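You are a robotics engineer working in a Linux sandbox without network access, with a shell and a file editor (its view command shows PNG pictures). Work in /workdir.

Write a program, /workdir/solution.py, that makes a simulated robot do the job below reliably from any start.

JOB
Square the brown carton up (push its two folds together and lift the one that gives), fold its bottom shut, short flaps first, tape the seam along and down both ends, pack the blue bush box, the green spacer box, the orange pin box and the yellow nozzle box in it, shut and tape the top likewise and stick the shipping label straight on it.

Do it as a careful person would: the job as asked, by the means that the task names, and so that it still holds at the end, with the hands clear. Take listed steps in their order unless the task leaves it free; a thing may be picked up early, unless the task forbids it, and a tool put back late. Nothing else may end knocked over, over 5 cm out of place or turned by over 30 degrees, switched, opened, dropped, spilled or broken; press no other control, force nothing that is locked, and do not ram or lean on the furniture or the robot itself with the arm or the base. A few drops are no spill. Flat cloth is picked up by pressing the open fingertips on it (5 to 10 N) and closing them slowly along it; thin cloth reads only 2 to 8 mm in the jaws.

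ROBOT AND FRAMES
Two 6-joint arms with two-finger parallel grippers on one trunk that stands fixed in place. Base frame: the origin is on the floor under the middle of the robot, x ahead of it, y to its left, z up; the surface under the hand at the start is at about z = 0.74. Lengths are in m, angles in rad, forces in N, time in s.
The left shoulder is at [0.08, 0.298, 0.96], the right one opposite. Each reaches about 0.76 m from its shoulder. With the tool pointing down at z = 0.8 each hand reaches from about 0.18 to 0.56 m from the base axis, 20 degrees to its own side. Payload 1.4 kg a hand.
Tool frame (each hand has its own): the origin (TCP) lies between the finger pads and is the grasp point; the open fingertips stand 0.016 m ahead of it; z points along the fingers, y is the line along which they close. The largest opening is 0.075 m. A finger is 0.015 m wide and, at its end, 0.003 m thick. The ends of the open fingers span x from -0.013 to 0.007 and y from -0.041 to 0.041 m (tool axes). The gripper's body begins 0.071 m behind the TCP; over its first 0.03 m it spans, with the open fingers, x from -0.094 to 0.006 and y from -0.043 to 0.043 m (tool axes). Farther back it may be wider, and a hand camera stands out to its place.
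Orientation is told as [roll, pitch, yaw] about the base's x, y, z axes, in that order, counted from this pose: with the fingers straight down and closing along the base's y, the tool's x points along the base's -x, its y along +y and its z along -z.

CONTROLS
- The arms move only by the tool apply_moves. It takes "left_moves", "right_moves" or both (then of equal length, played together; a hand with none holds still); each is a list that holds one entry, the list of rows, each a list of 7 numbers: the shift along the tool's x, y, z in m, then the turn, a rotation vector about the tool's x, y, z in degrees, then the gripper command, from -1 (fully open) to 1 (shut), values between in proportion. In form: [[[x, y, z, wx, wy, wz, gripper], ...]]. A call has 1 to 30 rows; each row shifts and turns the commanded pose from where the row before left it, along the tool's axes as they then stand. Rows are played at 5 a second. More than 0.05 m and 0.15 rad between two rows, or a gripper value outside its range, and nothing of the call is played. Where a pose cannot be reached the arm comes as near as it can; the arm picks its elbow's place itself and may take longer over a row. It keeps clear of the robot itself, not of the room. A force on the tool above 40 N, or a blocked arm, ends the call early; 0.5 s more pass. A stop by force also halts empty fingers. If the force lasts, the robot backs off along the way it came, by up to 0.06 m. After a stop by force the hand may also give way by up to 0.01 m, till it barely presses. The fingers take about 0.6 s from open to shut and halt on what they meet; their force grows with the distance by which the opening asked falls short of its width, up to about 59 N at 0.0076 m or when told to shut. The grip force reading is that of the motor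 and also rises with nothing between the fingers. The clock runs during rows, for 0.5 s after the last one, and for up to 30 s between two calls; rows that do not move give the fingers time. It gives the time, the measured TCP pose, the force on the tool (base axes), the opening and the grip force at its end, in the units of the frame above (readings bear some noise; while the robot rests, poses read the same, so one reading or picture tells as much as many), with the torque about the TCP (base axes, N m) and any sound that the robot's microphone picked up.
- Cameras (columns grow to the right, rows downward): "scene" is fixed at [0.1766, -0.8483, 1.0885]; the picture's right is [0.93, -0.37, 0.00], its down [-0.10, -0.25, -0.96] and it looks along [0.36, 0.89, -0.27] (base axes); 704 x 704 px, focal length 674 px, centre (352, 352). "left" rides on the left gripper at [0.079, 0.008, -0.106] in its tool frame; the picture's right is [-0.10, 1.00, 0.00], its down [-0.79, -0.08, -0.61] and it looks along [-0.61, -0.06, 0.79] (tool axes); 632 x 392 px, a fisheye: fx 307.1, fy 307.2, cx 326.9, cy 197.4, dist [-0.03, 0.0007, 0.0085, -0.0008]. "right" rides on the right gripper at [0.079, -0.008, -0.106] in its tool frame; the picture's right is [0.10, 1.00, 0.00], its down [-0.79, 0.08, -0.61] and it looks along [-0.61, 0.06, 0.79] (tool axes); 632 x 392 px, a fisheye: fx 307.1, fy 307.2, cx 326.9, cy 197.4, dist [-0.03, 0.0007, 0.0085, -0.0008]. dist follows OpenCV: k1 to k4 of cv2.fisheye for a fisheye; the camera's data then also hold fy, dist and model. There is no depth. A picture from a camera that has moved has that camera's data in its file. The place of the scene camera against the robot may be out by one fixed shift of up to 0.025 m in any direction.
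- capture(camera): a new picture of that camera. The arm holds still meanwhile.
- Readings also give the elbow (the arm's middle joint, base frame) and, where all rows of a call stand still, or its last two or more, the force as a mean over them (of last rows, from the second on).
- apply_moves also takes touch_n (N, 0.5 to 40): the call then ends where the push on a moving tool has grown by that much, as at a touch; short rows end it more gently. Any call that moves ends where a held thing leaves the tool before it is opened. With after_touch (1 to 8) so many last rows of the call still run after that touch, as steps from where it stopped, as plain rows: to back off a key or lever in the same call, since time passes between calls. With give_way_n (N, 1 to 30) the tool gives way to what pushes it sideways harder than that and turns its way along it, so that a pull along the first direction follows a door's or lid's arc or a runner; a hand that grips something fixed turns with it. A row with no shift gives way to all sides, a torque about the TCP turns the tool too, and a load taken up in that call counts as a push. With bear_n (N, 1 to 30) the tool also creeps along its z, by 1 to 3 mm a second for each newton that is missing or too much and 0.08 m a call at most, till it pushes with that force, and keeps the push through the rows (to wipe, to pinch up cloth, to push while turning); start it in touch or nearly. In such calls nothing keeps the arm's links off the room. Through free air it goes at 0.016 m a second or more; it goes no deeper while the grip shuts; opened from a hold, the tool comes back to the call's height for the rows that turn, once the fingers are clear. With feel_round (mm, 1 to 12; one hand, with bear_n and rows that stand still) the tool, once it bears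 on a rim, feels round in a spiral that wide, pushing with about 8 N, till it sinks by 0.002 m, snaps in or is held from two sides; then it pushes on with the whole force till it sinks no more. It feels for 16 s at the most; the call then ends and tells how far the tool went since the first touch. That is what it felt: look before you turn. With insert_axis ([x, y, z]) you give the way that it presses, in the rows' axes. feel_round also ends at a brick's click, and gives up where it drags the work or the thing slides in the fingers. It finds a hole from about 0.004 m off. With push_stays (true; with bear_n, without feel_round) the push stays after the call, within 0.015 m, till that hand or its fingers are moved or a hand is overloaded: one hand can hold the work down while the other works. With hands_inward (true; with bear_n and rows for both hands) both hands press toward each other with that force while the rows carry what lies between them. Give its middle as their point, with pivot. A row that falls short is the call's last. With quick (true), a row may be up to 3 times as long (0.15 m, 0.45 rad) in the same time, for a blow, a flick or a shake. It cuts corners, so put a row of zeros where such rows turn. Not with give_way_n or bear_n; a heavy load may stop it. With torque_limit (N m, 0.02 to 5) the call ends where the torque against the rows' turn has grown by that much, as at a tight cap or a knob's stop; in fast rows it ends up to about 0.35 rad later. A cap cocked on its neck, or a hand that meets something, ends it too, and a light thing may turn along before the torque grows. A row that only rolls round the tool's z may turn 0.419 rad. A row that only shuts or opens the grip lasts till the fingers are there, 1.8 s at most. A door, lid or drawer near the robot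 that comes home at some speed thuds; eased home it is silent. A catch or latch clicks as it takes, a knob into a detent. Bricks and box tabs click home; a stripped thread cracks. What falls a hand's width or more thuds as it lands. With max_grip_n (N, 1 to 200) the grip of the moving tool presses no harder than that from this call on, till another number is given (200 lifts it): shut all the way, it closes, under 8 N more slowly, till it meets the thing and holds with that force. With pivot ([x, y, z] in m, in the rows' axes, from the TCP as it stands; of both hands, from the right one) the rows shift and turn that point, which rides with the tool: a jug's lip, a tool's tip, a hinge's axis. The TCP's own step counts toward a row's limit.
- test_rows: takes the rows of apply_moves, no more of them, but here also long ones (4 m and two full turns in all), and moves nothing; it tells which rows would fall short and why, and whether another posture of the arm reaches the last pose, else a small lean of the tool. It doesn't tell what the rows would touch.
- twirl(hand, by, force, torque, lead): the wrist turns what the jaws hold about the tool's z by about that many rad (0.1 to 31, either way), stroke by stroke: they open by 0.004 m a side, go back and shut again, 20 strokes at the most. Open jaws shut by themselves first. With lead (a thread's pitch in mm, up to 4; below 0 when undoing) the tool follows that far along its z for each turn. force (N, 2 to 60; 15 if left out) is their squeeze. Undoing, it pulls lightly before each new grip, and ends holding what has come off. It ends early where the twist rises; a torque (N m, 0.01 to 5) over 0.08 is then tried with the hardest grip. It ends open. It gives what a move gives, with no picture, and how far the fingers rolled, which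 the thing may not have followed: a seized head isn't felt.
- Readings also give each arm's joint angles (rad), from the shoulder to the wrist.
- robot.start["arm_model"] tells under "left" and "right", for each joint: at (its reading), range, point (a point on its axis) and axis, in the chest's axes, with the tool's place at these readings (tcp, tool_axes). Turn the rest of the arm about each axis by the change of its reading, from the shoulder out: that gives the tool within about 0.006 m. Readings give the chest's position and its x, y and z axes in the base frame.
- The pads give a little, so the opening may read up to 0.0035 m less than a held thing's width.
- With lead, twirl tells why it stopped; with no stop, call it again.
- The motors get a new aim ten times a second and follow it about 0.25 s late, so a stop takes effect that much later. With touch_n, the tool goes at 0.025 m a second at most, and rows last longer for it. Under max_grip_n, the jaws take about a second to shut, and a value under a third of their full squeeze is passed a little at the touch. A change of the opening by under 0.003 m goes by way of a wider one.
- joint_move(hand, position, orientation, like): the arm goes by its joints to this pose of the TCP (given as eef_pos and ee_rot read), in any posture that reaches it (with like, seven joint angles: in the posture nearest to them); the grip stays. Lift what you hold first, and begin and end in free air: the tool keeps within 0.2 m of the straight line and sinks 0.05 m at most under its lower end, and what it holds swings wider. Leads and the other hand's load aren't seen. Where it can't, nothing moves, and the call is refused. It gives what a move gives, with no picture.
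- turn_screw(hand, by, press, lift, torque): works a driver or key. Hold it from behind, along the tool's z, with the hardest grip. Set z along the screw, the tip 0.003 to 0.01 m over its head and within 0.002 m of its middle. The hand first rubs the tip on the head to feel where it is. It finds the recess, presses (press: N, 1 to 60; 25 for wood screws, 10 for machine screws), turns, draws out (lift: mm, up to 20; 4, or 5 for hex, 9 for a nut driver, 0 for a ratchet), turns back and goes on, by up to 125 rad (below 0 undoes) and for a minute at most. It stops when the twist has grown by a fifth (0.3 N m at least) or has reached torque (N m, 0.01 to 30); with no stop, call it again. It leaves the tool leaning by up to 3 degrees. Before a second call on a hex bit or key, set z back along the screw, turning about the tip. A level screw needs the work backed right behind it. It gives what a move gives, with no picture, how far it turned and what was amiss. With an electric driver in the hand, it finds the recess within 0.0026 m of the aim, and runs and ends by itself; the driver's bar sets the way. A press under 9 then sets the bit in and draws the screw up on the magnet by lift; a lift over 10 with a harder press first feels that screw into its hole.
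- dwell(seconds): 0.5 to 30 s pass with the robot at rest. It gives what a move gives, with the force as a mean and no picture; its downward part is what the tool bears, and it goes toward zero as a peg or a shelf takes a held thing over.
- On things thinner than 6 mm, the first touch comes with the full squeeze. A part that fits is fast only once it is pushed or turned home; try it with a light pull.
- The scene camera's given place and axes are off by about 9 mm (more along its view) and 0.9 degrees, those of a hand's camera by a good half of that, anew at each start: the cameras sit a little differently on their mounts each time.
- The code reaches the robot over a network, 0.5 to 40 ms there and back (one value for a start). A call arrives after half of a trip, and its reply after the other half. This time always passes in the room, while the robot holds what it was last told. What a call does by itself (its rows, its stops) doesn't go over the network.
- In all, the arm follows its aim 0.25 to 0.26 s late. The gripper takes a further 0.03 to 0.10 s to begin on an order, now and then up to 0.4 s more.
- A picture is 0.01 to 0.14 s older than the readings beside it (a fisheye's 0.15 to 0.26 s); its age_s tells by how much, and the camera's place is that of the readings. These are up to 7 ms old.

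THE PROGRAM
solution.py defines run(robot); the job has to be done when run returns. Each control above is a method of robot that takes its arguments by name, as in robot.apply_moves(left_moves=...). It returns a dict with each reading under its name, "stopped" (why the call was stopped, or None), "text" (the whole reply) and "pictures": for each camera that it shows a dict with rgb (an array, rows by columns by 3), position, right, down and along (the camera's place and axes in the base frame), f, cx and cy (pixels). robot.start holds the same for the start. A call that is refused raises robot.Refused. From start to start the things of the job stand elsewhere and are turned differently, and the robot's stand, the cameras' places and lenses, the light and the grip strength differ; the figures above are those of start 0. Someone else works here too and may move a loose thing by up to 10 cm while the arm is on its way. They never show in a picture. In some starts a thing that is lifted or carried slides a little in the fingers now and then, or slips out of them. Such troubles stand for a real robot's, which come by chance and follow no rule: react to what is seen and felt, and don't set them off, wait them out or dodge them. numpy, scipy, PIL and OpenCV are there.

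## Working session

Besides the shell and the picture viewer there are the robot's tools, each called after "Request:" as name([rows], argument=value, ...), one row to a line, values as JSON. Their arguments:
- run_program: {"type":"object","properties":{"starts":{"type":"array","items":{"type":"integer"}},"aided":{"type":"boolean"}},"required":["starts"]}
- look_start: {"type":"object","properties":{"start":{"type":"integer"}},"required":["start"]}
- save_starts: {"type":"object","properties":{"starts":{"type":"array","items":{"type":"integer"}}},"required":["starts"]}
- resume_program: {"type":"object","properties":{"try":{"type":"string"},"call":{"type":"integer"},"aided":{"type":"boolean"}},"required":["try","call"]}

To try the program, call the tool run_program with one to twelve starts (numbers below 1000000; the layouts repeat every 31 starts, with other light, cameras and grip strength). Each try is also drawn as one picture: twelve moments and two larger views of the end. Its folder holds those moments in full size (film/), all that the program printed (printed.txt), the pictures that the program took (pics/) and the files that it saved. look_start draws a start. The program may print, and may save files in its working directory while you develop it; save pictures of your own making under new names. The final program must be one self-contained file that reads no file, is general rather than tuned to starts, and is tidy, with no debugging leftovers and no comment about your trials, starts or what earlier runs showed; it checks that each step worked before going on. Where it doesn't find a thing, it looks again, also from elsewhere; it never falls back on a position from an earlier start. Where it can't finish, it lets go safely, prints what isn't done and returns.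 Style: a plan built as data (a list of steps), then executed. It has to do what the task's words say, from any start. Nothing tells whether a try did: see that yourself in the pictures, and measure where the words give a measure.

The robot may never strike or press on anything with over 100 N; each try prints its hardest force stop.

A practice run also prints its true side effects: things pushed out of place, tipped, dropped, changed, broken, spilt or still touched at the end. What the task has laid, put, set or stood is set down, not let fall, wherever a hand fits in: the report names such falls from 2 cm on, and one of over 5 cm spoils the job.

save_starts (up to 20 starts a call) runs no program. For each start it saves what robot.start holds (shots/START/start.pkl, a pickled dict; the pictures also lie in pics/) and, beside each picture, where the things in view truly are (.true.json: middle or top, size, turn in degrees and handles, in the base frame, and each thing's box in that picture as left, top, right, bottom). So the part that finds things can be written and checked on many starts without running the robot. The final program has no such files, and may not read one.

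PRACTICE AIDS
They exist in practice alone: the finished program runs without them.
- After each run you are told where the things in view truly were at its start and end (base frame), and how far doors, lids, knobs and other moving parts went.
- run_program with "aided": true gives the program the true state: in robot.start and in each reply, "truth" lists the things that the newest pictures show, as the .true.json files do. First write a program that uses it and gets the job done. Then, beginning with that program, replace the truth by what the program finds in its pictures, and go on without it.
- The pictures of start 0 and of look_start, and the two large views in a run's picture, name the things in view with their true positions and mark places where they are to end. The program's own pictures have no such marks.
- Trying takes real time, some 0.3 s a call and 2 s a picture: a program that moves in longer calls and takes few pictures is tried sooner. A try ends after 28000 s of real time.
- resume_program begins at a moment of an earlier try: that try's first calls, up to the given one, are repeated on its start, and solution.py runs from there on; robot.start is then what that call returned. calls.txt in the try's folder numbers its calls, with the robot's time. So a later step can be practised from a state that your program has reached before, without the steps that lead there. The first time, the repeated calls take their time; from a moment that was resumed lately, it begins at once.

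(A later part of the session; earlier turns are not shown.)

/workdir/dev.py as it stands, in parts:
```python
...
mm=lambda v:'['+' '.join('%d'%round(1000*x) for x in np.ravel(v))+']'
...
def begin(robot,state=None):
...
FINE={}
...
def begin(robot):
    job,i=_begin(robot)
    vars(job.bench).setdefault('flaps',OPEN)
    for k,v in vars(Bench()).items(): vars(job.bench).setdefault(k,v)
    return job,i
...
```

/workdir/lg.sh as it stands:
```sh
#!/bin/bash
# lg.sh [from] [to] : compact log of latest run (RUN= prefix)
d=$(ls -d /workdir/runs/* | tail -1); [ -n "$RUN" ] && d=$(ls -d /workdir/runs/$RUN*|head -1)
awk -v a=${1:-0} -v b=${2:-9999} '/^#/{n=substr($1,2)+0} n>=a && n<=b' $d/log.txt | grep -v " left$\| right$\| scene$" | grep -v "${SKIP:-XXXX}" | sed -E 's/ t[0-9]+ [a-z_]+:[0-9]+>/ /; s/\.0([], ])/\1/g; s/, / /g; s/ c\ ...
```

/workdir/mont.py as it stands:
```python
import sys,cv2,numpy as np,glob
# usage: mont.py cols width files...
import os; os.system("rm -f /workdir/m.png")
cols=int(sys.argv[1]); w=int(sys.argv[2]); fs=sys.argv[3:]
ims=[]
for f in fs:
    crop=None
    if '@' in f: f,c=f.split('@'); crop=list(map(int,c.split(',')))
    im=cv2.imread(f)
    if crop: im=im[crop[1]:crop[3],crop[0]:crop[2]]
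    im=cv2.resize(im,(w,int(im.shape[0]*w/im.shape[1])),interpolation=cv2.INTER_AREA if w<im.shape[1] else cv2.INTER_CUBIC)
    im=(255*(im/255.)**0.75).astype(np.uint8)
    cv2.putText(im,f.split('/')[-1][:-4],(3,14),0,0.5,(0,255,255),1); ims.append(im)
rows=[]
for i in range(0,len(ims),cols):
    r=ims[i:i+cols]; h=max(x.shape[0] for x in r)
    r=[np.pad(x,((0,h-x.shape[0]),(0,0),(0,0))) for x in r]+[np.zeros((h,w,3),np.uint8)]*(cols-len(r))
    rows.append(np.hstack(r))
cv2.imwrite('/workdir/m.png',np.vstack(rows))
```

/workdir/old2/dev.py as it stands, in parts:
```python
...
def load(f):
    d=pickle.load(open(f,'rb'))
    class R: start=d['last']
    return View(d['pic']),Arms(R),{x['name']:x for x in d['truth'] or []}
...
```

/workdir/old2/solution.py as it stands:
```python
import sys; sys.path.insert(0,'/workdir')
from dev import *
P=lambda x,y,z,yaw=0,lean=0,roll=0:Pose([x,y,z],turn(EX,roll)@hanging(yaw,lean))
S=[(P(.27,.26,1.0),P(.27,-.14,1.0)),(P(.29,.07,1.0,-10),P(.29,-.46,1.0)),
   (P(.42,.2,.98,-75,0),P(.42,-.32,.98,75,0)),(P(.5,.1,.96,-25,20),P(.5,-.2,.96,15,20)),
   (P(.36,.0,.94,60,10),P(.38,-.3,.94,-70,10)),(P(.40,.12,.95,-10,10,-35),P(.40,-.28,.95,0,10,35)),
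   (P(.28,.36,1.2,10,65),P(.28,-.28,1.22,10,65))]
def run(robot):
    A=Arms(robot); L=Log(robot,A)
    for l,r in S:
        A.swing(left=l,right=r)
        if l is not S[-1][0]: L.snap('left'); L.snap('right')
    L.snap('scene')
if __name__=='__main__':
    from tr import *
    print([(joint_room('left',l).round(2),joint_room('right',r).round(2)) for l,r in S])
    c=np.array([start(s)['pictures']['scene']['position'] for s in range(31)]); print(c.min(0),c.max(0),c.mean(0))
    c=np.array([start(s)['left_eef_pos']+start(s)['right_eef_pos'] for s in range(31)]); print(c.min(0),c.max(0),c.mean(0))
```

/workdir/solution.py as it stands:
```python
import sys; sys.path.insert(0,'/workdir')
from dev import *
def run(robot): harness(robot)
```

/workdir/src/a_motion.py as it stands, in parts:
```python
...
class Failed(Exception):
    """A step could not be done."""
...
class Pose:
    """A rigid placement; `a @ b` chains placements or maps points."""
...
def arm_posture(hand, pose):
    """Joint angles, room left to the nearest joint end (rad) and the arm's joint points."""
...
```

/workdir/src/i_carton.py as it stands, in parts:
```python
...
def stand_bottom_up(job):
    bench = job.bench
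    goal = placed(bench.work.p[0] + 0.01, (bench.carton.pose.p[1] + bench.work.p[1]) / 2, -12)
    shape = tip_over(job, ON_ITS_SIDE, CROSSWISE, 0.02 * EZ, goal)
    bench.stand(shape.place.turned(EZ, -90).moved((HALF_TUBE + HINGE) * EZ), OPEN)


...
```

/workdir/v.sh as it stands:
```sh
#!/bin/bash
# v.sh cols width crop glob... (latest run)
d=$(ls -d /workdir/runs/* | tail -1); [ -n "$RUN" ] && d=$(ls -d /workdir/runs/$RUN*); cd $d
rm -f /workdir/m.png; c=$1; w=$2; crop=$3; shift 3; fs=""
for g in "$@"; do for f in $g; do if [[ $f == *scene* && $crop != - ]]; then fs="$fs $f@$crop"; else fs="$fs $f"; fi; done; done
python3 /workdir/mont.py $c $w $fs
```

```bash
cd /workdir && RUN=078_start4 W=200 ./lg.sh 545 580; echo; RUN=078_start21 W=200 ./lg.sh 61 100
```

```text
#545 :78 |r [398 -289 988] F[-4 2 -1] w74.7 in[406 -121 748] y153 btf=90 ftf=90 ltf=90 rtf=96 rw=91
#546 :78 |l [451 109 914] F[-3 1 0] w75 in[406 -121 748] y153 btf=90 ftf=90 ltf=90 rtf=96 rw=91
   fit dark [630 38] [-29] a0.68 n94
   fit dark [630 39] [-29] a0.67 n94
#548 :78 |l [537 56 932] F[-2 2 1] w30.3 in[406 -121 748] y153 btf=90 ftf=90 ltf=90 rtf=96 rw=91
   fit white [617 37] [-29 1] a0.84 n56
#550 :72 |l [507 65 832] F[0 -1 2] w30.3 in[406 -122 748] y153 btf=90 ftf=90 ltf=90 rtf=96 rw=91
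#551 :73 |l [552 40 830] F[-2 3 4] in[410 -127 748] y152 btf=90 ftf=90 ltf=90 rtf=96 rw=91
#552 :75 |l [525 54 934] F[2 -3 -2] in[410 -127 748] y152 btf=90 ftf=90 ltf=90 rtf=96 rw=91
   fit white [616 37] [-29 1] a0.90 n53
#554 :78 |l [507 63 831] F[0 2 2] w30 in[410 -127 748] y152 btf=90 ftf=90 ltf=90 rtf=96 rw=91
#555 :78 |l [454 113 915] F[-2 0 -1] w30 in[410 -127 748] y152 btf=90 ftf=90 ltf=90 rtf=96 rw=91
   fit dark [625 35] [-28] a0.61 n95
   fit dark [613 38] [-36] a0.41 n99
#557 :78 |l [523 65 932] F[1 -1 1] w30 in[410 -127 748] y152 btf=90 ftf=90 ltf=90 rtf=96 rw=91
   fit white [618 36] [-30 1] a0.81 n52
#559 :72 |l [509 63 832] F[-1 2 0] w30 in[410 -127 748] y152 btf=90 ftf=90 ltf=90 rtf=96 rw=91
#560 :73 |l [554 39 831] F[0 0 3] in[410 -127 748] y152 btf=90 ftf=90 ltf=90 rtf=96 rw=91
#561 :75 |l [526 54 937] F[3 -3 -2] in[410 -127 748] y152 btf=90 ftf=90 ltf=90 rtf=96 rw=91
   fit white [628 34] [-26 1] a0.80 n51
#563 :78 |l [508 64 832] F[0 0 0] w30 in[410 -127 748] y152 btf=90 ftf=90 ltf=90 rtf=96 rw=91
#564 :78 |l [453 108 914] F[2 -2 0] w30 in[410 -127 748] y152 btf=90 ftf=90 ltf=90 rtf=96 rw=91
   fit dark [617 36] [-37] a0.46 n111
   fit dark [616 37] [-37] a0.49 n111
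#566 :78 |l [526 66 933] F[-1 1 3] w30 in[410 -127 748] y152 btf=90 ftf=90 ltf=90 rtf=96 rw=91
   fit white [630 34] [-26 1] a0.78 n50
#568 :72 |l [520 56 832] F[-2 3 2] w30 in[410 -127 748] y152 btf=90 ftf=90 ltf=90 rtf=96 rw=91
#569 :73 |l [566 34 830] F[-3 2 6] in[414 -133 748] y152 btf=90 ftf=90 ltf=90 rtf=96 rw=91the left wrist leant on something up to 10 N
#570 :75 |l [538 45 937] F[2 -2 -3] in[414 -133 748] y152 btf=90 ftf=90 ltf=90 rtf=96 rw=91
   fit white [638 28] [-23 1] a0.66 n51
#572 :78 |l [519 56 832] F[-1 1 2] w30 in[414 -133 748] y152 btf=90 ftf=90 ltf=90 rtf=96 rw=91
#573 :78 |l [452 107 915] F[2 -3 0] w30 in[414 -133 748] y152 btf=90 ftf=90 ltf=90 rtf=96 rw=91
   fit dark [612 36] [-37] a0.45 n111
   fit dark [612 37] [-37] a0.45 n111
#575 :78 |l [523 64 933] F[-1 1 0] w30 in[414 -133 748] y152 btf=90 ftf=90 ltf=90 rtf=96 rw=91
#577 :78 |l [451 106 914] F[3 -2 0] w30 in[414 -133 748] y152 btf=90 ftf=90 ltf=90 rtf=96 rw=91
   fit dark [614 36] [-37] a0.47 n111
   fit dark [614 37] [-37] a0.45 n111
#579 :78 |l [523 64 934] F[2 0 1] w30 in[414 -133 748] y152 btf=90 ftf=90 ltf=90 rtf=96 rw=91
   fit white [615 41] [-23 1] a0.32 n55

#61 t113 :3 rw=83
== 3 stand it bottom up
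   fit card [386 -175] [-5 7 -1 0 1 0 -1 -1 -0 -0] a0.93 n490
#65 :78 |l [319 46 914] F[1 -1 -2] w1.9 rw=83
#66 :78 |l [386 -14 870] F[-1 2 3] rw=83
#67 :78 |r [372 -344 846] F[-1 2 1] w59.8 rw=83
   fit card [386 -176] [-6 5 3 1 2 1 -3 -1 -4 -0] a0.87 n398
#71 :199 |l [464 2 891] F[-2 0 0] |r [417 -312 913] F[0 0 14] w60.2 in[352 -151 828] y-97 rw=84
#72 :78 |l [428 68 986] F[2 0 2] in[352 -151 828] y-97 rw=84
#73 :78 |l [439 74 991] F[2 -1 1] in[352 -150 828] y-97 rw=84
#74 :78 |r [314 -288 1055] F[3 -2 2] w59.8 in[352 -150 828] y-97 rw=83
#75 :78 |r [336 -296 1059] F[3 -1 2] w59.8 in[352 -150 828] y-97 rw=83
   fit card [398 -159] [-6 8 0 -1 3 0 1 -1 -1 -0] a0.91 n435
   fit card [398 -159] [-6 8 0 -1 2 0 1 -1 -1 0] a0.91 n436
#79 :78 |l [353 43 901] F[-2 2 3] c[396 -156 742] t0 rw=83
#80 :78 |l [404 -2 863] F[-1 1 3] c[396 -156 742] t0 rw=83
#81 :78 |r [330 -357 1098] F[-1 1 -1] w59.8 c[396 -156 742] t0 
#82 :78 |r [379 -330 844] F[-1 -1 2] w59.8 c[396 -156 742] t0 rw=83
   fit card [401 -162] [-7 6 1 1 3 -0 -1 1 -2 0] a0.86 n397
#86 :199 |l [458 -18 895] F[0 0 1] |r [420 -290 912] F[-2 1 16] w60.5 rw=87
#87 :199 |l [463 2 890] F[-1 0 -1] |r [416 -312 911] F[0 -1 14] w60.2 rw=80
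#88 :78 |l [435 70 986] F[-4 1 -1] rw=79
#89 :78 |l [438 75 991] F[4 -1 1] rw=79
#90 :78 |r [314 -287 1055] F[2 -1 1] w59.8 rw=77
#91 :78 |r [335 -296 1059] F[-1 0 -1] w59.8 rw=77
   fit card [404 -156] [-6 13 1 -1 -0 1 2 -0 -1 0] a0.91 n437
   fit card [404 -156] [-6 13 1 -1 -0 1 2 -0 -1 0] a0.91 n438
#95 :78 |l [360 46 902] F[-2 1 2] c[402 -143 742] t0 in[358 -137 828] y-98 rw=77
#96 :78 |l [408 1 863] F[-2 2 2] c[402 -143 742] t0 in[358 -137 828] y-98 
#97 :78 |r [333 -355 1100] F[0 0 1] w59.8 c[402 -143 742] t0 in[358 -137 828] y-98 
#98 :78 |r [386 -329 844] F[0 -1 1] w59.8 c[402 -143 742] t0 in[358 -137 828] y-98 rw=77
```

```bash
cd /workdir && RUN=078_start22 W=220 ./lg.sh 132 229 | cut -c1-200
```

```text
#132 t251 :3 in[464 -68 921] y-29 rw=82
== 5 fold the bottom shut
#133 :78 |l [308 -14 1039] F[0 0 -1] in[464 -68 921] y-29 
#134 :78 |r [590 -146 1032] F[-2 0 0] in[464 -68 921] y-29 rw=82
   fit card [475 -70] [-28 10 -0 -0 0 1 -0 -2 -1 -1] a0.95 n385
#138 :89 |l [312 -34 990] F[-1 2 0] |r [617 -140 994] F[-2 -1 0] rw=82
#139 :89 |l [333 -47 996] F[-2 3 -2] |r [602 -128 1002] F[5 1 1] lbf=2 rw=82
#140 :89 |l [340 -52 996] F[-4 4 -2] |r [587 -122 1002] F[-2 -3 0] lbf=9 rbf=9 rw=85
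#141 :89 |l [351 -55 992] F[-6 4 -1] |r [580 -120 1000] F[4 -1 2] lbf=11 rbf=17 rw=89
#142 :89 |l [363 -59 988] F[-7 6 -2] |r [577 -117 996] F[8 -2 3] lbf=12 rbf=26 rw=95
   fit card [492 -78] [-26 -5 90 0 90 1 -0 -1 -1 0] a0.74 n387
#146 :93 |l [363 -62 1110] F[3 -3 2] |r [576 -117 1108] F[0 1 0] rbf=8 rw=97
   fit card [498 -77] [-25 -7 41 -2 7 -2 -0 -1 -1 -0] a0.85 n331
#150 :78 |r [272 -333 1023] F[2 0 2] in[509 -88 921] y-26 rbf=8 rw=97
#151 :78 |l [494 1 1057] F[-2 1 -1] w45.4 in[509 -88 921] y-26 rbf=8 rw=97
   fit card [499 -76] [-25 -7 26 -2 8 0 -0 -2 -1 1] a0.91 n347
#155 :45 |l [495 4 1007] F[-3 2 -1] w2.7 in[505 -86 922] y-26 rbf=8 rw=96
#156 :69 |l [468 10 1056] F[-4 3 -2] w44.6 in[468 -75 921] y-28 rbf=8 rw=90
   fit card [464 -69] [-27 1 19 -1 9 0 0 1 -1 0] a0.95 n452
#160 :78 |l [315 -33 1043] F[2 -2 1] in[468 -75 921] y-28 rbf=8
#161 :78 |r [584 -148 1037] F[-1 -1 1] in[468 -75 921] y-28 rbf=8 rw=90
   fit card [468 -69] [-27 0 2 -1 9 0 -0 -1 -1 0] a0.91 n395
#165 :89 |l [317 -31 994] F[1 -1 1] |r [601 -143 998] F[-3 0 0] in[468 -75 921] y-28 rbf=8 rw=90
#166 :89 |l [332 -39 998] F[0 -3 2] |r [587 -137 1002] F[-3 -1 0] in[470 -76 921] y-28 rbf=8 rw=89
#167 :89 |l [343 -45 998] F[-2 1 -1] |r [585 -128 1004] F[2 -1 1] in[479 -80 921] y-27 lbf=3 rbf=10 rw=89
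   fit card [480 -77] [-27 1 90 -0 90 1 0 -1 -1 -0] a0.77 n397
#171 :93 |l [345 -48 1122] F[4 -4 3] |r [584 -128 1119] F[-2 -1 -1] rbf=10 rw=89
   fit card [480 -75] [-27 1 44 -2 11 -1 -0 -1 -1 0] a0.88 n339
#175 :78 |r [274 -330 1023] F[2 0 2] in[480 -81 921] y-27 rbf=10 rw=89
#176 :78 |l [479 4 1055] F[4 -4 3] w44.6 in[480 -81 921] y-27 rbf=10 rw=89
   fit card [480 -75] [-27 1 29 -2 10 0 0 -1 -1 1] a0.95 n409
#180 :45 |l [478 4 1005] F[-1 1 0] w2.7 in[477 -82 922] y-27 rbf=10 rw=89
#181 :69 |l [468 11 1055] F[-3 2 -2] w45.4 in[470 -79 921] y-28 rbf=10 rw=89
   fit card [467 -73] [-27 1 26 -1 10 0 0 0 -1 0] a0.94 n429
#185 :78 |l [319 -36 1044] F[2 -3 2] in[470 -79 921] y-28 rbf=10
#186 :78 |r [587 -150 1036] F[-3 -1 0] in[470 -79 921] y-28 rbf=10 rw=89
   fit card [470 -74] [-27 1 2 -0 11 0 -1 -1 -1 0] a0.89 n397
#190 :89 |l [321 -36 996] F[1 -2 2] |r [605 -147 1002] F[-4 -1 0] in[470 -79 921] y-28 rbf=10 rw=89
#191 :89 |l [333 -44 999] F[-2 2 -1] |r [589 -142 1002] F[-1 0 0] in[471 -80 921] y-28 rbf=10 rw=89
#192 :89 |l [344 -49 998] F[-2 2 -1] |r [588 -132 1004] F[3 0 0] in[482 -84 921] y-28 lbf=2 rbf=10 rw=89
   fit card [483 -80] [-27 1 90 -0 90 0 -0 -1 -1 -0] a0.77 n400
#196 :93 |l [345 -52 1121] F[3 -3 3] |r [587 -131 1117] F[0 0 0] rbf=10 rw=89
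   fit card [483 -78] [-27 1 45 -3 9 -1 0 -2 -1 0] a0.90 n350
#200 :78 |r [272 -332 1023] F[3 0 2] in[482 -84 921] y-28 rbf=10 rw=89
#201 :78 |l [484 1 1056] F[1 -1 2] w44.6 in[482 -84 921] y-28 rbf=10 rw=89
   fit card [484 -75] [-27 1 37 -1 10 -0 0 -2 -1 1] a0.94 n407
#205 :45 |l [483 4 1007] F[-1 -1 2] w2.7 in[479 -81 922] y-28 rbf=10 rw=88
#206 :69 |l [466 10 1056] F[-4 4 -3] w44.8 in[474 -79 921] y-28 rbf=10 rw=88
   fit card [475 -74] [-27 3 32 -2 9 -0 0 0 -1 -0] a0.94 n407
#210 :78 |l [327 -38 1043] F[1 -3 2] in[474 -79 921] y-28 rbf=10
#211 :78 |r [590 -153 1036] F[-3 -1 0] in[474 -79 921] y-28 rbf=10 rw=88
   fit card [478 -75] [-27 3 2 -1 10 -0 -0 -1 -1 0] a0.92 n363
#215 :89 |l [328 -39 997] F[2 -3 2] |r [608 -148 999] F[-2 -1 0] rbf=10 rw=88
#216 :89 |l [339 -48 998] F[-3 3 -2] |r [607 -137 1009] F[-1 -1 2] rbf=10 rw=88
   fit card [480 -78] [-27 2 90 -0 90 0 -1 -1 -0 -0] a0.80 n438
#220 :93 |l [343 -52 1123] F[-3 4 -3] |r [606 -137 1120] F[0 0 -2] rbf=10 rw=88
   fit card [479 -76] [-27 2 50 -2 10 -1 -0 -1 -1 0] a0.87 n311
#224 :78 |r [580 -173 1103] F[22 2 21] in[477 -81 921] y-28 rbf=10 rw=88stopped in row 4 (right hand): the force on the tool passed its limit at 40 N (the readings are from after the stop); the comman
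#225 :80 |r [570 -192 1155] F[4 1 1] in[477 -81 921] y-28 rbf=10 rw=88
#226 :78 |r [559 -207 1152] F[6 0 5] in[477 -81 921] y-28 rbf=10 rw=88right hand out of reach approached as far as the arm can: row 2 (row 2: joint 3 at its end (1 is at the shoulder); short by 0.02 
#227 :80 |r [546 -227 1200] F[12 -1 19] in[477 -81 921] y-28 rbf=10 rw=88
#228 :78 |r [542 -231 1199] F[6 0 8] in[477 -81 921] y-28 rbf=10 rw=88right hand out of reach approached as far as the arm can: row 1 (row 1: joint 3 at its end (1 is at the shoulder); short by 0.01 
#229 :80 |r [530 -252 1243] F[6 0 6] in[477 -81 921] y-28 rbf=10 rw=88
```

```bash
cd /workdir && RUN=078_start17 W=150 SKIP="fit dark" ./lg.sh 630 690 | sed 's/ [a-z]tf=9[0-9]//g' | head -48; grep -h contrast runs/078_start{3,4,13,17}/log.txt; cat > t.py <<'E'
from dev import *
for c in (135,143,168,193,212,217,221):
    d=pickle.load(open('runs/078_start22/v%03d.pkl'%c,'rb')); print(c,d['last']['right_joint angles'],d['last']['right_eef_pos'])
    L=d['last']; P=Pose(L['right_eef_pos'],Rotation.from_euler('xyz',L['right_ee_rot']).as_matrix()@DOWN); print('   ',arm_posture('right',P)[0])
print(d['errors'][12:18])
E
python3 t.py
```

```text
#630 t1014 :3 in[409 -122 748] y154 rw=91
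== 16 stick the label on
#631 :78 |r [401 -295 993] F[3 -2 0] w74.9 in[409 -122 748] y154 rw=91
#632 :78 |l [450 93 922] F[1 -1 0] w74.9 in[409 -122 748] y154 rw=91
#634 :78 |l [456 19 944] F[-2 4 1] w29.6 in[409 -122 748] y154 rw=91
   fit white [546 48] [15 1] a0.83 n65
#636 :72 |l [428 21 877] F[0 5 24] w27.3 in[409 -122 748] y154 rw=91
#637 :73 |l [474 24 873] F[-11 -2 27] rw=91
#638 :75 |l [446 21 950] F[0 0 -1] rw=91
   fit white [545 47] [15 1] a0.83 n61
#640 :78 |l [427 22 880] F[-3 4 26] w27.6 rw=91
#641 :78 |l [451 94 922] F[0 0 1] w29.9 rw=91
#643 :78 |l [459 22 946] F[1 -2 0] w29.9 rw=91
   fit white [547 48] [15 1] a0.85 n66
#645 :72 |l [429 22 877] F[0 5 24] w27.6 rw=91
#646 :73 |l [478 24 871] F[-8 1 23] rw=91
#647 :75 |l [448 22 950] F[1 -2 -1] rw=91
   fit white [546 48] [15 1] a0.81 n62
#649 :78 |l [429 18 870] F[-7 7 18] w28.1 rw=91
#650 :78 |l [451 95 923] F[0 -1 2] w29.9 rw=91
#652 :78 |l [450 25 945] F[-2 4 1] w29.9 rw=91
   fit white [546 48] [15 1] a0.88 n62
#654 :72 |l [430 17 868] F[-5 7 17] w28.3 rw=91
#655 :73 |l [481 16 858] F[-8 2 14] in[544 -153 748] y134 rw=91
#656 :75 |l [447 20 952] F[1 0 0] in[544 -153 748] y134 rw=91
   fit white [545 47] [15 1] a0.88 n62
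#658 :78 |l [430 16 847] F[-1 2 2] w29.9 in[544 -153 748] y134 rw=91
#659 :78 |l [451 94 924] F[-1 0 2] w29.9 in[544 -153 748] y134 rw=91
#661 :78 |l [452 24 946] F[0 -1 0] w29.9 in[544 -153 748] y134 rw=91
   fit white [545 48] [15 1] a0.90 n63
#663 :72 |l [428 15 847] F[-1 3 2] w29.9 in[544 -153 748] y134 rw=91
#664 :73 |l [474 28 838] F[-3 3 2] in[546 -154 748] y134 rw=91
#665 :75 |l [447 21 952] F[2 -2 -1] in[546 -154 748] y134 rw=91
#667 :78 |l [348 -146 973] F[2 -2 -2] in[546 -154 748] y134 rw=91
#668 :89 |l [347 -146 956] F[1 0 1] |r [403 -216 991] F[3 -2 0] w74.9 in[546 -154 748] y134 rw=91
   fit card [543 -165] [-46 -1 90 89 90 94 90 90 90 88] a0.83 n242
   fit white [-11 -4] [-0.877 30.412] a0.67 n73
#671 :94 |l [472 -161 879] F[1 -1 1] rw=91
#672 :95 |r [543 -230 888] F[-6 -2 -1] rw=91
#673 :96 |r [542 -230 860] F[-4 -1 7] rw=91
#674 :96 |r [542 -231 860] F[2 0 12] rw=91
#675 :102 |r [537 -219 859] F[3 -1 12] rw=91
#676 :103 |l [459 -87 932] F[2 -3 -1] w12.2 rw=91
#677 :78 |l [276 329 1010] F[1 -1 -1] w74.9 rw=91
#678 :106 |r [542 -213 862] F[3 -2 6] w48.6 in[544 -152 748] y134 rw=91
#679 :107 |r [511 -200 862] F[-4 -1 1] w48.9 in[544 -152 748] y134 rw=91
#680 :107 |r [497 -184 859] F[2 0 14] w48.6 in[544 -152 748] y134 rw=91
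#681 :107 |r [517 -166 868] F[0 0 -1] w48.9 in[544 -152 748] y134 rw=91
0.36 0.35 0.35 0.33 0.31 0.38 0.38 0.38 0.36 0.36 0.35 0.36 0.42 0.41 0.40 0.23 0.19 0.16 contrast
0.37 0.35 0.34 0.32 0.30 0.29 0.28 0.38 0.37 0.36 0.35 0.36 0.42 0.39 0.39 0.15 0.12 0.09 contrast
0.34 0.33 0.38 0.39 0.39 0.39 0.38 0.38 0.39 0.38 0.38 0.39 0.43 0.44 0.42 0.35 0.33 0.30 contrast
0.40 0.39 0.39 0.39 0.40 0.39 0.38 0.40 0.39 0.39 0.37 0.38 0.43 0.39 0.36 0.25 0.22 0.18 contrast
0.33 0.37 0.37 0.38 0.38 0.37 0.38 0.37 0.37 0.36 0.37 0.37 0.40 0.40 0.39 0.36 0.34 0.33 contrast
0.38 0.37 0.38 0.38 0.37 0.38 0.38 0.38 0.39 0.38 0.38 0.38 0.34 0.30 0.23 0.24 0.20 0.14 contrast
0.35 0.35 0.33 0.31 0.29 0.27 0.25 0.24 0.23 0.23 0.25 0.31 0.43 0.42 0.41 0.25 0.24 0.22 contrast
0.35 0.34 0.33 0.31 0.30 0.28 0.37 0.37 0.37 0.37 0.37 0.38 0.37 -0.00 0.14 0.16 0.15 0.11 contrast
0.37 0.35 0.34 0.32 0.30 0.28 0.37 0.37 0.37 0.38 0.38 0.38 0.34 0.28 0.17 0.13 0.13 0.11 contrast
135 [0.232, 0.939, 0.0, 0.307, 1.302, 1.246, -0.632] [0.5895, -0.146, 1.0319]
    [ 0.231  0.929  0.329  1.291  1.246 -0.631]
143 [0.295, 0.949, 0.0, 0.41, 1.272, 1.271, -0.616] [0.577, -0.1174, 0.9964]
    [ 0.294  0.952  0.405  1.275  1.272 -0.615]
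168 [0.269, 0.993, 0.0, 0.302, 1.318, 1.248, -0.667] [0.5852, -0.1275, 1.0039]
    [ 0.268  1.023  0.24   1.349  1.248 -0.666]
193 [0.26, 0.997, 0.0, 0.293, 1.318, 1.243, -0.674] [0.5877, -0.1315, 1.0041]
    [ 0.259  1.005  0.279  1.325  1.243 -0.673]
212 [0.216, 0.902, 0.0, 0.365, 1.274, 1.227, -0.661] [0.5905, -0.1527, 1.0363]
    [ 0.215  0.897  0.376  1.268  1.228 -0.66 ]
217 [0.239, 1.023, 0.0, 0.253, 1.265, 1.236, -0.677] [0.6067, -0.137, 1.0089]
    [ 0.24   1.029  0.24   1.272  1.236 -0.678]
221 [0.236, 0.871, 0.0, 0.199, 1.192, 1.236, -0.611] [0.6064, -0.137, 1.1204]
    [ 0.236  0.85   0.24   1.172  1.236 -0.611]
[-0.006 -0.006  0.005 -0.005 -0.034 -0.005]
```

```bash
cd /workdir && cat sim.py b3.py; cut -c1-60 o1.txt | awk '{print $1,$2,$0}' | sed -E 's/^([0-9]+) (e[.0-9]+) .*w(\[[^]]*\]).*/\1 \2 \3/' | sort -k2 | tr '\n' ';'; grep -n "is_taped" runs/078_start17/log.txt | cut -c1-60 | tail -22
```

```text
import dev
from dev import *
VERB=[1]
def dry(job):
    """no robot: play legs perfectly, report reach and clearance"""
    A=job.arms; A.offsets={h:np.zeros(6) for h in HANDS}; A.reading=lambda h:A.sent[h]; A.wd={}
    A.width=lambda h:max(A.gap[h],A.wd.get(h,.0033)); A.force=lambda h:np.zeros(3)
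    def play(legs,**k):
        who=[f for f in traceback.extract_stack() if '/src' in f.filename and 'a_motion' not in f.filename and 'g_job' not in f.filename][-1]
        names=list(job.bench.named()); worst={}
        for i,leg in enumerate(legs):
            a=dict(A.sent)
            for s in (.5,1):
                for h in HANDS:
                    A.gap[h]=leg.get(h+'_gap',A.gap[h])
                    if h in leg:
                        w=a[h].toward(leg[h],s); A.sent[h]=arm_pose(h,reachable_angles(h,w)); d=w.apart(A.sent[h])
                        if d[1]>.05 or d[0]>.005: worst[h[0]+'.reach']=min(worst.get(h[0]+'.reach',(9,)),(-round(np.degrees(d[1])),i,round(1000*np.linalg.norm(w@TIP-A.sent[h]@TIP))))
                B={h:job.balls(h,A.sent[h]) for h in HANDS}; c={'arms':ball_gap(*B.values())}
                for h in HANDS:
                    if h in leg:
                        c.update({h[0]+'.'+n:t.clearance(B[h]) for n,t in job.bench.named().items() if t and (n!='carton' or k.get('speed')==.3)}); c[h[0]+'.body']=body_gap(h,A.sent[h],gripper_balls(0.))
                for n,v in c.items():
                    if v<.008: worst[n]=min(worst.get(n,(99,)),(round(1000*v),i))
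        if worst: print('  ',who.name,who.lineno,' '.join('%s%s'%(n,list(v)) for n,v in worst.items()))
    A.play=play
    for k,v in vars(Bench()).items(): vars(job.bench).setdefault(k,v)
    dev.holds_gun=lambda j:True; dev.find_carton=lambda *a,**k:np.zeros(4); dev.find_flat=lambda j:None; job.find=lambda n,h,near:near
    return job
from b1 import *
if not os.path.exists('benches.pk'):
    BS={}
    for s in range(31): BS[s]=B=bench(s); B.choose_places()
    pickle.dump(BS,open('benches.pk','wb'))
BS=pickle.load(open('benches.pk','rb'))
def cl(hand,middle,half,pitch,slant,flip):
    inward, ahead = -SIDE[hand] * EY, vec(sin(pitch), 0, -cos(pitch))
    return middle @ fingertip(-half * inward, tool_axes(sin(slant) * inward + cos(slant) * ahead, flip*np.cross(ahead, inward)))
def first(choices,score,enough):
    best=(-9,None)
    for c in choices:
        s=score(c)
        if s>best[0]: best=(s,c)
        if s>=enough: break
    return best
def plan(h,way,half,obs,slants,flips):
    def sc(st):
        w=1
        for i in (0,len(way)-1,3,5,2,4,6):
            pl,r=way[i]
            w=min(w,first(slants,lambda s:min(margin(h,cl(h,pl,half+o,st[0]-r,s,st[1]),.05,obs) for o in ((0,.025) if i in(0,len(way)-1) else (0,))),.015)[0])
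            if w<-.02: break
        return w
    return first([(p,f) for f in flips for p in (70,80,60,90,50,100,40,110)],sc,.015)
def mk(start,end,heights):
    way=[(placed(*start.toward(end, s).p[:2], start.toward(end, s).yaw, z), 90 * s) for s, z in zip(np.linspace(0,1,len(heights)),heights)]
    return [(start,0),*way,(end,90)]
if __name__=='__main__':
  for s,B in BS.items():
    obs=B.obstacles('carton',*BOXES); x,y,_=B.work.p; o='%2d e%.2f w%s sq%s%3d bin%.2f'%(s,B.edge,mm(B.work.p[:2]),mm(B.squaring.p[:2]),B.squaring.yaw,B.bin.p[1])
    on=placed(x + 0.03, y, -22, TABLE + HALF_LONG)
    for way,half in ((mk(B.squaring@Pose((0,0,.108)),placed(x+.03,(B.squaring.p[1]+y)/2,-12,TABLE+HALF_TUBE),(0.87, 0.9, 0.925, 0.93, 0.93, 0.92, 0.9)),HALF_LONG),
      (mk(placed(x,y,-28,TABLE+HALF_TUBE),on,(0.89, 0.92, 0.935, 0.94, 0.93, 0.91, 0.88)),HALF_SHORT),
      (mk(on@Pose(-.025*EX),placed(x, y, -25, TABLE + HALF_SHUT + .025),(0.88, 0.9, 0.905, 0.9, 0.89, 0.865, 0.835)),HALF_SHORT)):
        o+=' |'
        for h in HANDS:
            m,st=plan(h,way,half,obs,(62,56,70,80),(1,-1)); o+=' %3d(%3d%s)'%(1000*m,st[0],' f'[st[1]<0])
    print(o,flush=True)
1 e0.21 [ 0.41 -0.12];10 e0.21 [ 0.41 -0.12];13 e0.21 [ 0.41 -0.12];17 e0.21 [ 0.41 -0.12];21 e0.21 [ 0.41 -0.12];27 e0.21 [ 0.41 -0.12];0 e0.26 [ 0.41 -0.12];11 e0.26 [ 0.41 -0.12];12 e0.26 [ 0.41 -0.12];15 e0.26 [ 0.41 -0.12];16 e0.26 [ 0.41 -0.12];19 e0.26 [ 0.41 -0.12];2 e0.26 [ 0.41 -0.12];20 e0.26 [ 0.41 -0.12];25 e0.26 [ 0.41 -0.12];4 e0.26 [ 0.41 -0.12];6 e0.26 [ 0.41 -0.12];7 e0.26 [ 0.41 -0.12];8 e0.26 [ 0.41 -0.12];9 e0.26 [ 0.41 -0.12];14 e0.31 [ 0.42 -0.11];18 e0.31 [ 0.42 -0.11];23 e0.31 [ 0.42 -0.11];28 e0.31 [ 0.42 -0.11];29 e0.31 [ 0.42 -0.11];3 e0.31 [ 0.42 -0.11];30 e0.31 [ 0.42 -0.11];5 e0.31 [ 0.42 -0.11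];22 e0.36 [ 0.47 -0.06];24 e0.36 [ 0.47 -0.06];26 e0.36 [ 0.47 -0.06];329:#284 t455 is_taped:173>travel:78 |l [280 3 1016] F[2 -2 
330:#285 t462 is_taped:173>travel:78 |r [478 -420 949] F[4 -
331:#286 t464 is_taped:173>travel:78 |r [520 -360 987] F[4 -
332:#287 t464 tape_seam:189>is_taped:174 left
333:#288 t464 tape_seam:189>is_taped:174 right
334:#289 t464 tape_seam:189>is_taped:174 scene
636:#538 t870 is_taped:173>travel:78 |l [276 -4 929] F[2 -2 
637:#539 t877 is_taped:173>travel:78 |r [487 -429 883] F[4 -
638:#540 t879 is_taped:173>travel:78 |r [539 -358 903] F[5 -
639:#541 t879 tape_seam:189>is_taped:174 left
640:#542 t879 tape_seam:189>is_taped:174 right
641:#543 t879 tape_seam:189>is_taped:174 scene
717:#614 t988 is_taped:173>travel:78 |l [278 0 928] F[2 -2 0
718:#615 t995 is_taped:173>travel:78 |r [476 -433 885] F[3 -
719:#616 t997 is_taped:173>travel:78 |r [528 -362 904] F[-4 
720:#617 t997 tape_seam:189>is_taped:174 left
721:#618 t997 tape_seam:189>is_taped:174 right
722:#619 t997 tape_seam:189>is_taped:174 scene
```

```bash
cd /workdir && ls runs/078_start17/pics | tail -3; cat > t.py <<'E'
from dev import *
fs=[('17',541),('17',617),('17',287),('13',549),('3',505),('4',531)]
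ims=[]
for s,c in fs:
    for k in (0,-1,1,2):
        f='runs/078_start%s/v%03d.pkl'%(s,c+k)
        if os.path.exists(f) and pickle.load(open(f,'rb'))['name']=='left': break
    d=pickle.load(open(f,'rb')); ims.append(np.asarray(d['pic']['rgb'])[0:300,110:530,::-1])
cv2.imwrite('m.png',np.vstack([np.hstack(ims[:3]),np.hstack(ims[3:])]))
E
python3 t.py
```

```text
716_right.png
717_scene.json
717_scene.png
```

View /workdir/m.png

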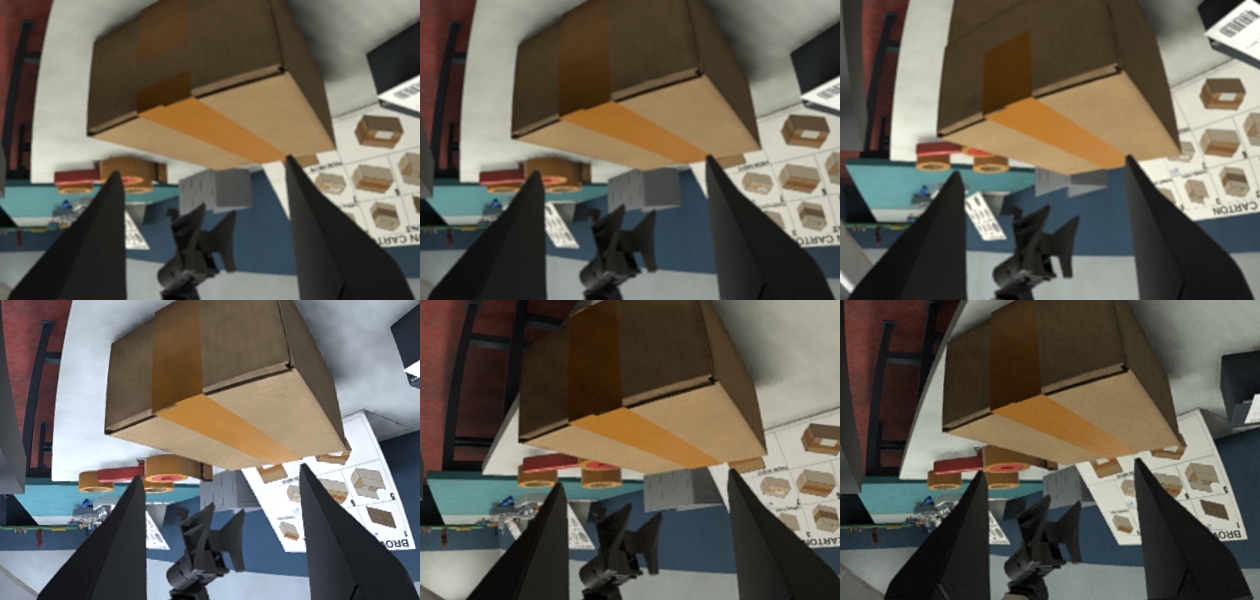

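```bash
cd /workdir && cat > solution.py <<'E'
import sys; sys.path.insert(0,'/workdir')
import dev
from dev import *
def run(robot):
    job,i=begin(robot)
    FINE['roll']='scene left'
    _b=dev.best_of
    def b(*a,**k):
        r=_b(*a,**k); print(a[0],round(r[0],3),r[1],end=';'); return r
    dev.best_of=b
    _r=dev.roll
    def r(arms,tr):
        print({h:[mm(p@TIP) for p in t] for h,t in tr.items()}); _r(arms,tr); raise Failed('x')
    dev.roll=r
    try: stand_bottom_up(job)
    except Failed: pass
E
```

```text
(no output)
```

Request:
resume_program(try="078_start21", call=61, aided=true)

```text
start 21: the program ran to its end; ended at 143 s after 45 calls; force stops 0; side effects: pk carton right is still touched; pk carton back is still touched; picture: runs/079_start21/film.png
truly, at the start (base frame, m): brown carton middle [0.4, -0.145, 0.742], turned -90.0 degrees; blue bush box middle [0.305, 0.043, 0.759], turned -76.0 degrees; brown carton inside top [0.355, -0.145, 0.828], turned -90.0 degrees; green spacer box middle [0.255, 0.235, 0.757], turned -19.0 degrees; orange pin box middle [0.463, 0.059, 0.755], turned 89.0 degrees; yellow nozzle box middle [0.406, 0.18, 0.758], turned -146.0 degrees; shipping label middle [0.57, 0.105, 0.815], turned -90.0 degrees; brown carton front bottom flap middle [0.306, -0.145, 0.742], turned to 0.0 degrees (shut 90.0, open 0.0); brown carton left bottom flap middle [0.31, -0.11, 0.749], turned to 0.0 degrees (shut 90.0, open 0.0); brown carton left wall middle [0.4, -0.11, 0.749], turned to 2.0 degrees (shut 90.0, open 0.0); brown carton back bottom flap middle [0.306, -0.315, 0.752], turned to 0.0 degrees (shut 90.0, open 0.0); brown carton back wall middle [0.4, -0.315, 0.752], turned to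 178.0 degrees (shut 90.0, open 0.0); brown carton right bottom flap middle [0.31, -0.35, 0.745], turned to -0.0 degrees (shut 90.0, open 0.0); brown carton right wall middle [0.4, -0.35, 0.745], turned to 2.0 degrees (shut 90.0, open 0.0); brown carton front top flap middle [0.494, -0.145, 0.742], turned to 0.0 degrees (shut 90.0, open 0.0); brown carton left top flap middle [0.49, -0.11, 0.749], turned to 0.0 degrees (shut 90.0, open 0.0)
truly, at the end (base frame, m): brown carton middle [0.393, -0.158, 0.742], turned -96.0 degrees; blue bush box middle [0.258, 0.374, 0.759], turned -151.0 degrees; green spacer box middle [0.255, 0.235, 0.757], turned -19.0 degrees; orange pin box middle [0.463, 0.059, 0.755], turned 89.0 degrees; yellow nozzle box middle [0.406, 0.18, 0.758], turned -146.0 degrees; shipping label middle [0.57, 0.105, 0.815], turned -90.0 degrees; brown carton left top flap middle [0.495, -0.054, 0.829], turned to 0.0 degrees (shut 90.0, open 0.0); brown carton right wall middle [0.379, -0.286, 0.828], turned to 85.2 degrees (shut 90.0, open 0.0); brown carton left wall middle [0.406, -0.044, 0.829], turned to 85.2 degrees (shut 90.0, open 0.0); brown carton right top flap middle [0.469, -0.295, 0.828], turned to 1.4 degrees (shut 90.0, open 0.0); brown carton back wall middle [0.392, -0.172, 0.915], turned to 94.8 degrees (shut 90.0, open 0.0); brown carton right bottom flap middle [0.29, -0.276, 0.828], turned to 0.3 degrees (shut 90.0, open 0.0); brown carton back top flap middle [0.485, -0.182, 0.915], turned to 0.0 degrees (shut 90.0, open 0.0); brown carton left bottom flap middle [0.317, -0.034, 0.829], turned to -0.2 degrees (shut 90.0, open 0.0); brown carton back bottom flap middle [0.299, -0.162, 0.915], turned to 0.0 degrees (shut 90.0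, open 0.0); label feeder middle [0.596, 0.105, 0.777], turned -90.0 degrees
truly, parts that move: brown carton front bottom flap turns from 90 (shut) to 0 (open) degrees: 0 at the start, 0 to 0.9 on the way, 0.9 at the end; brown carton left bottom flap turns from 90 (shut) to 0 (open) degrees: 0 at the start, -0.2 to 0 on the way, -0.2 at the end; brown carton left wall turns from 90 (shut) to 0 (open) degrees: 2 at the start, 2 to 128 on the way, 85.2 at the end; brown carton back bottom flap turns from 90 (shut) to 0 (open) degrees: 0 at the start, 0 to 0 on the way, 0 at the end; brown carton back wall turns from 90 (shut) to 0 (open) degrees: 178 at the start, 52 to 178 on the way, 94.8 at the end; brown carton right bottom flap turns from 90 (shut) to 0 (open) degrees: -0 at the start, -0 to 0.3 on the way, 0.3 at the end; brown carton right wall turns from 90 (shut) to 0 (open) degrees: 2 at the start, 2 to 128 on the way, 85.2 at the end; brown carton front top flap turns from 90 (shut) to 0 (open) degrees: 0 at the start, 0 to 0.8 on the way, 0.8 at the end
from 078_start21/state_03_61_113.2.pk 0.0004
left 0.014 (57, 70, 0.5);right 0.015 (57, 70, 1);{'left': ['[406 -29 845]', '[404 -51 845]', '[404 -51 864]', '[414 -47 895]', '[425 -43 917]', '[436 -39 927]', '[447 -35 926]', '[458 -31 913]', '[468 -28 889]', '[468 -28 871]', '[473 -6 871]'], 'right': ['[377 -326 845]', '[380 -305 845]', '[380 -305 864]', '[385 -300 894]', '[391 -295 915]', '[396 -291 926]', '[401 -286 925]', '[406 -281 912]', '[411 -276 889]', '[411 -276 871]', '[407 -297 871]']}
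```

```bash
cd /workdir && ./lg.sh 61 200; ./v.sh 4 320 130,150,530,550 'o07[2-9]_scene.png' 'o08[0-3]_scene.png' 'o07[2-9]_left.png' 'o08[0-3]_left.png'
```

```text
   fit card [386 -175] [-5 7 -1 0 1 1 -1 -1 -0 -0] a0.93 n492
#65 :78 |l [318 47 914] F[1 -2 1] w1.9 rw=83
#66 :78 |l [386 -15 870] F[-2 1 1] rw=83
#67 :78 |r [371 -347 845] F[0 2 2] w59.8 rw=83
   fit card [387 -175] [-6 5 2 1 2 0 -3 -1 -4 -0] a0.88 n395
#71 :199 |l [385 -37 870] F[0 2 3] |r [374 -325 841] F[1 -2 -2] w59.8 c[383 -169 742] t0 rw=83
#74 :199 |l [376 -42 874] F[1 1 0] |r [371 -319 845] F[0 -2 -1] w59.8 c[383 -169 742] t0 rw=84
#77 :199 |l [376 -41 889] F[1 0 -3] |r [372 -319 864] F[1 -2 -4] w59.8 c[383 -169 743] t0 rw=84
#80 :199 |l [385 -37 918] F[0 0 -2] |r [378 -314 899] F[-1 1 0] w59.8 c[390 -165 742] t0 rw=85
#83 :199 |l [397 -35 939] F[-1 0 -1] |r [385 -308 924] F[1 -2 -2] w59.8 c[391 -160 742] t0 rw=86
#86 :199 |l [411 -32 950] F[0 -1 -2] |r [393 -304 939] F[-2 1 0] w59.8 c[391 -159 742] t0 rw=86
#89 :199 |l [424 -30 950] F[-2 1 0] |r [400 -300 940] F[-1 0 0] w59.8 c[391 -159 742] t0 rw=86
#92 :199 |l [440 -28 937] F[-4 1 1] |r [409 -294 929] F[-2 1 2] w59.8 c[391 -159 742] t0 rw=89
#95 :199 |l [450 -25 926] F[-4 4 5] |r [420 -290 918] F[-2 -2 7] w60.2 c[393 -158 742] t0 rw=92
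#98 :199 |l [449 -24 922] F[0 10 12] |r [420 -288 913] F[-2 -8 17] w60.5 c[393 -158 742] t0 rw=93
#101 :199 |l [460 -18 894] F[-1 0 1] |r [420 -289 912] F[2 -1 15] w60.5 c[393 -158 742] t0 rw=93
#104 :199 |l [466 3 888] F[2 0 -1] |r [417 -311 913] F[-1 1 14] w60.5 c[393 -158 742] t0 rw=85
```

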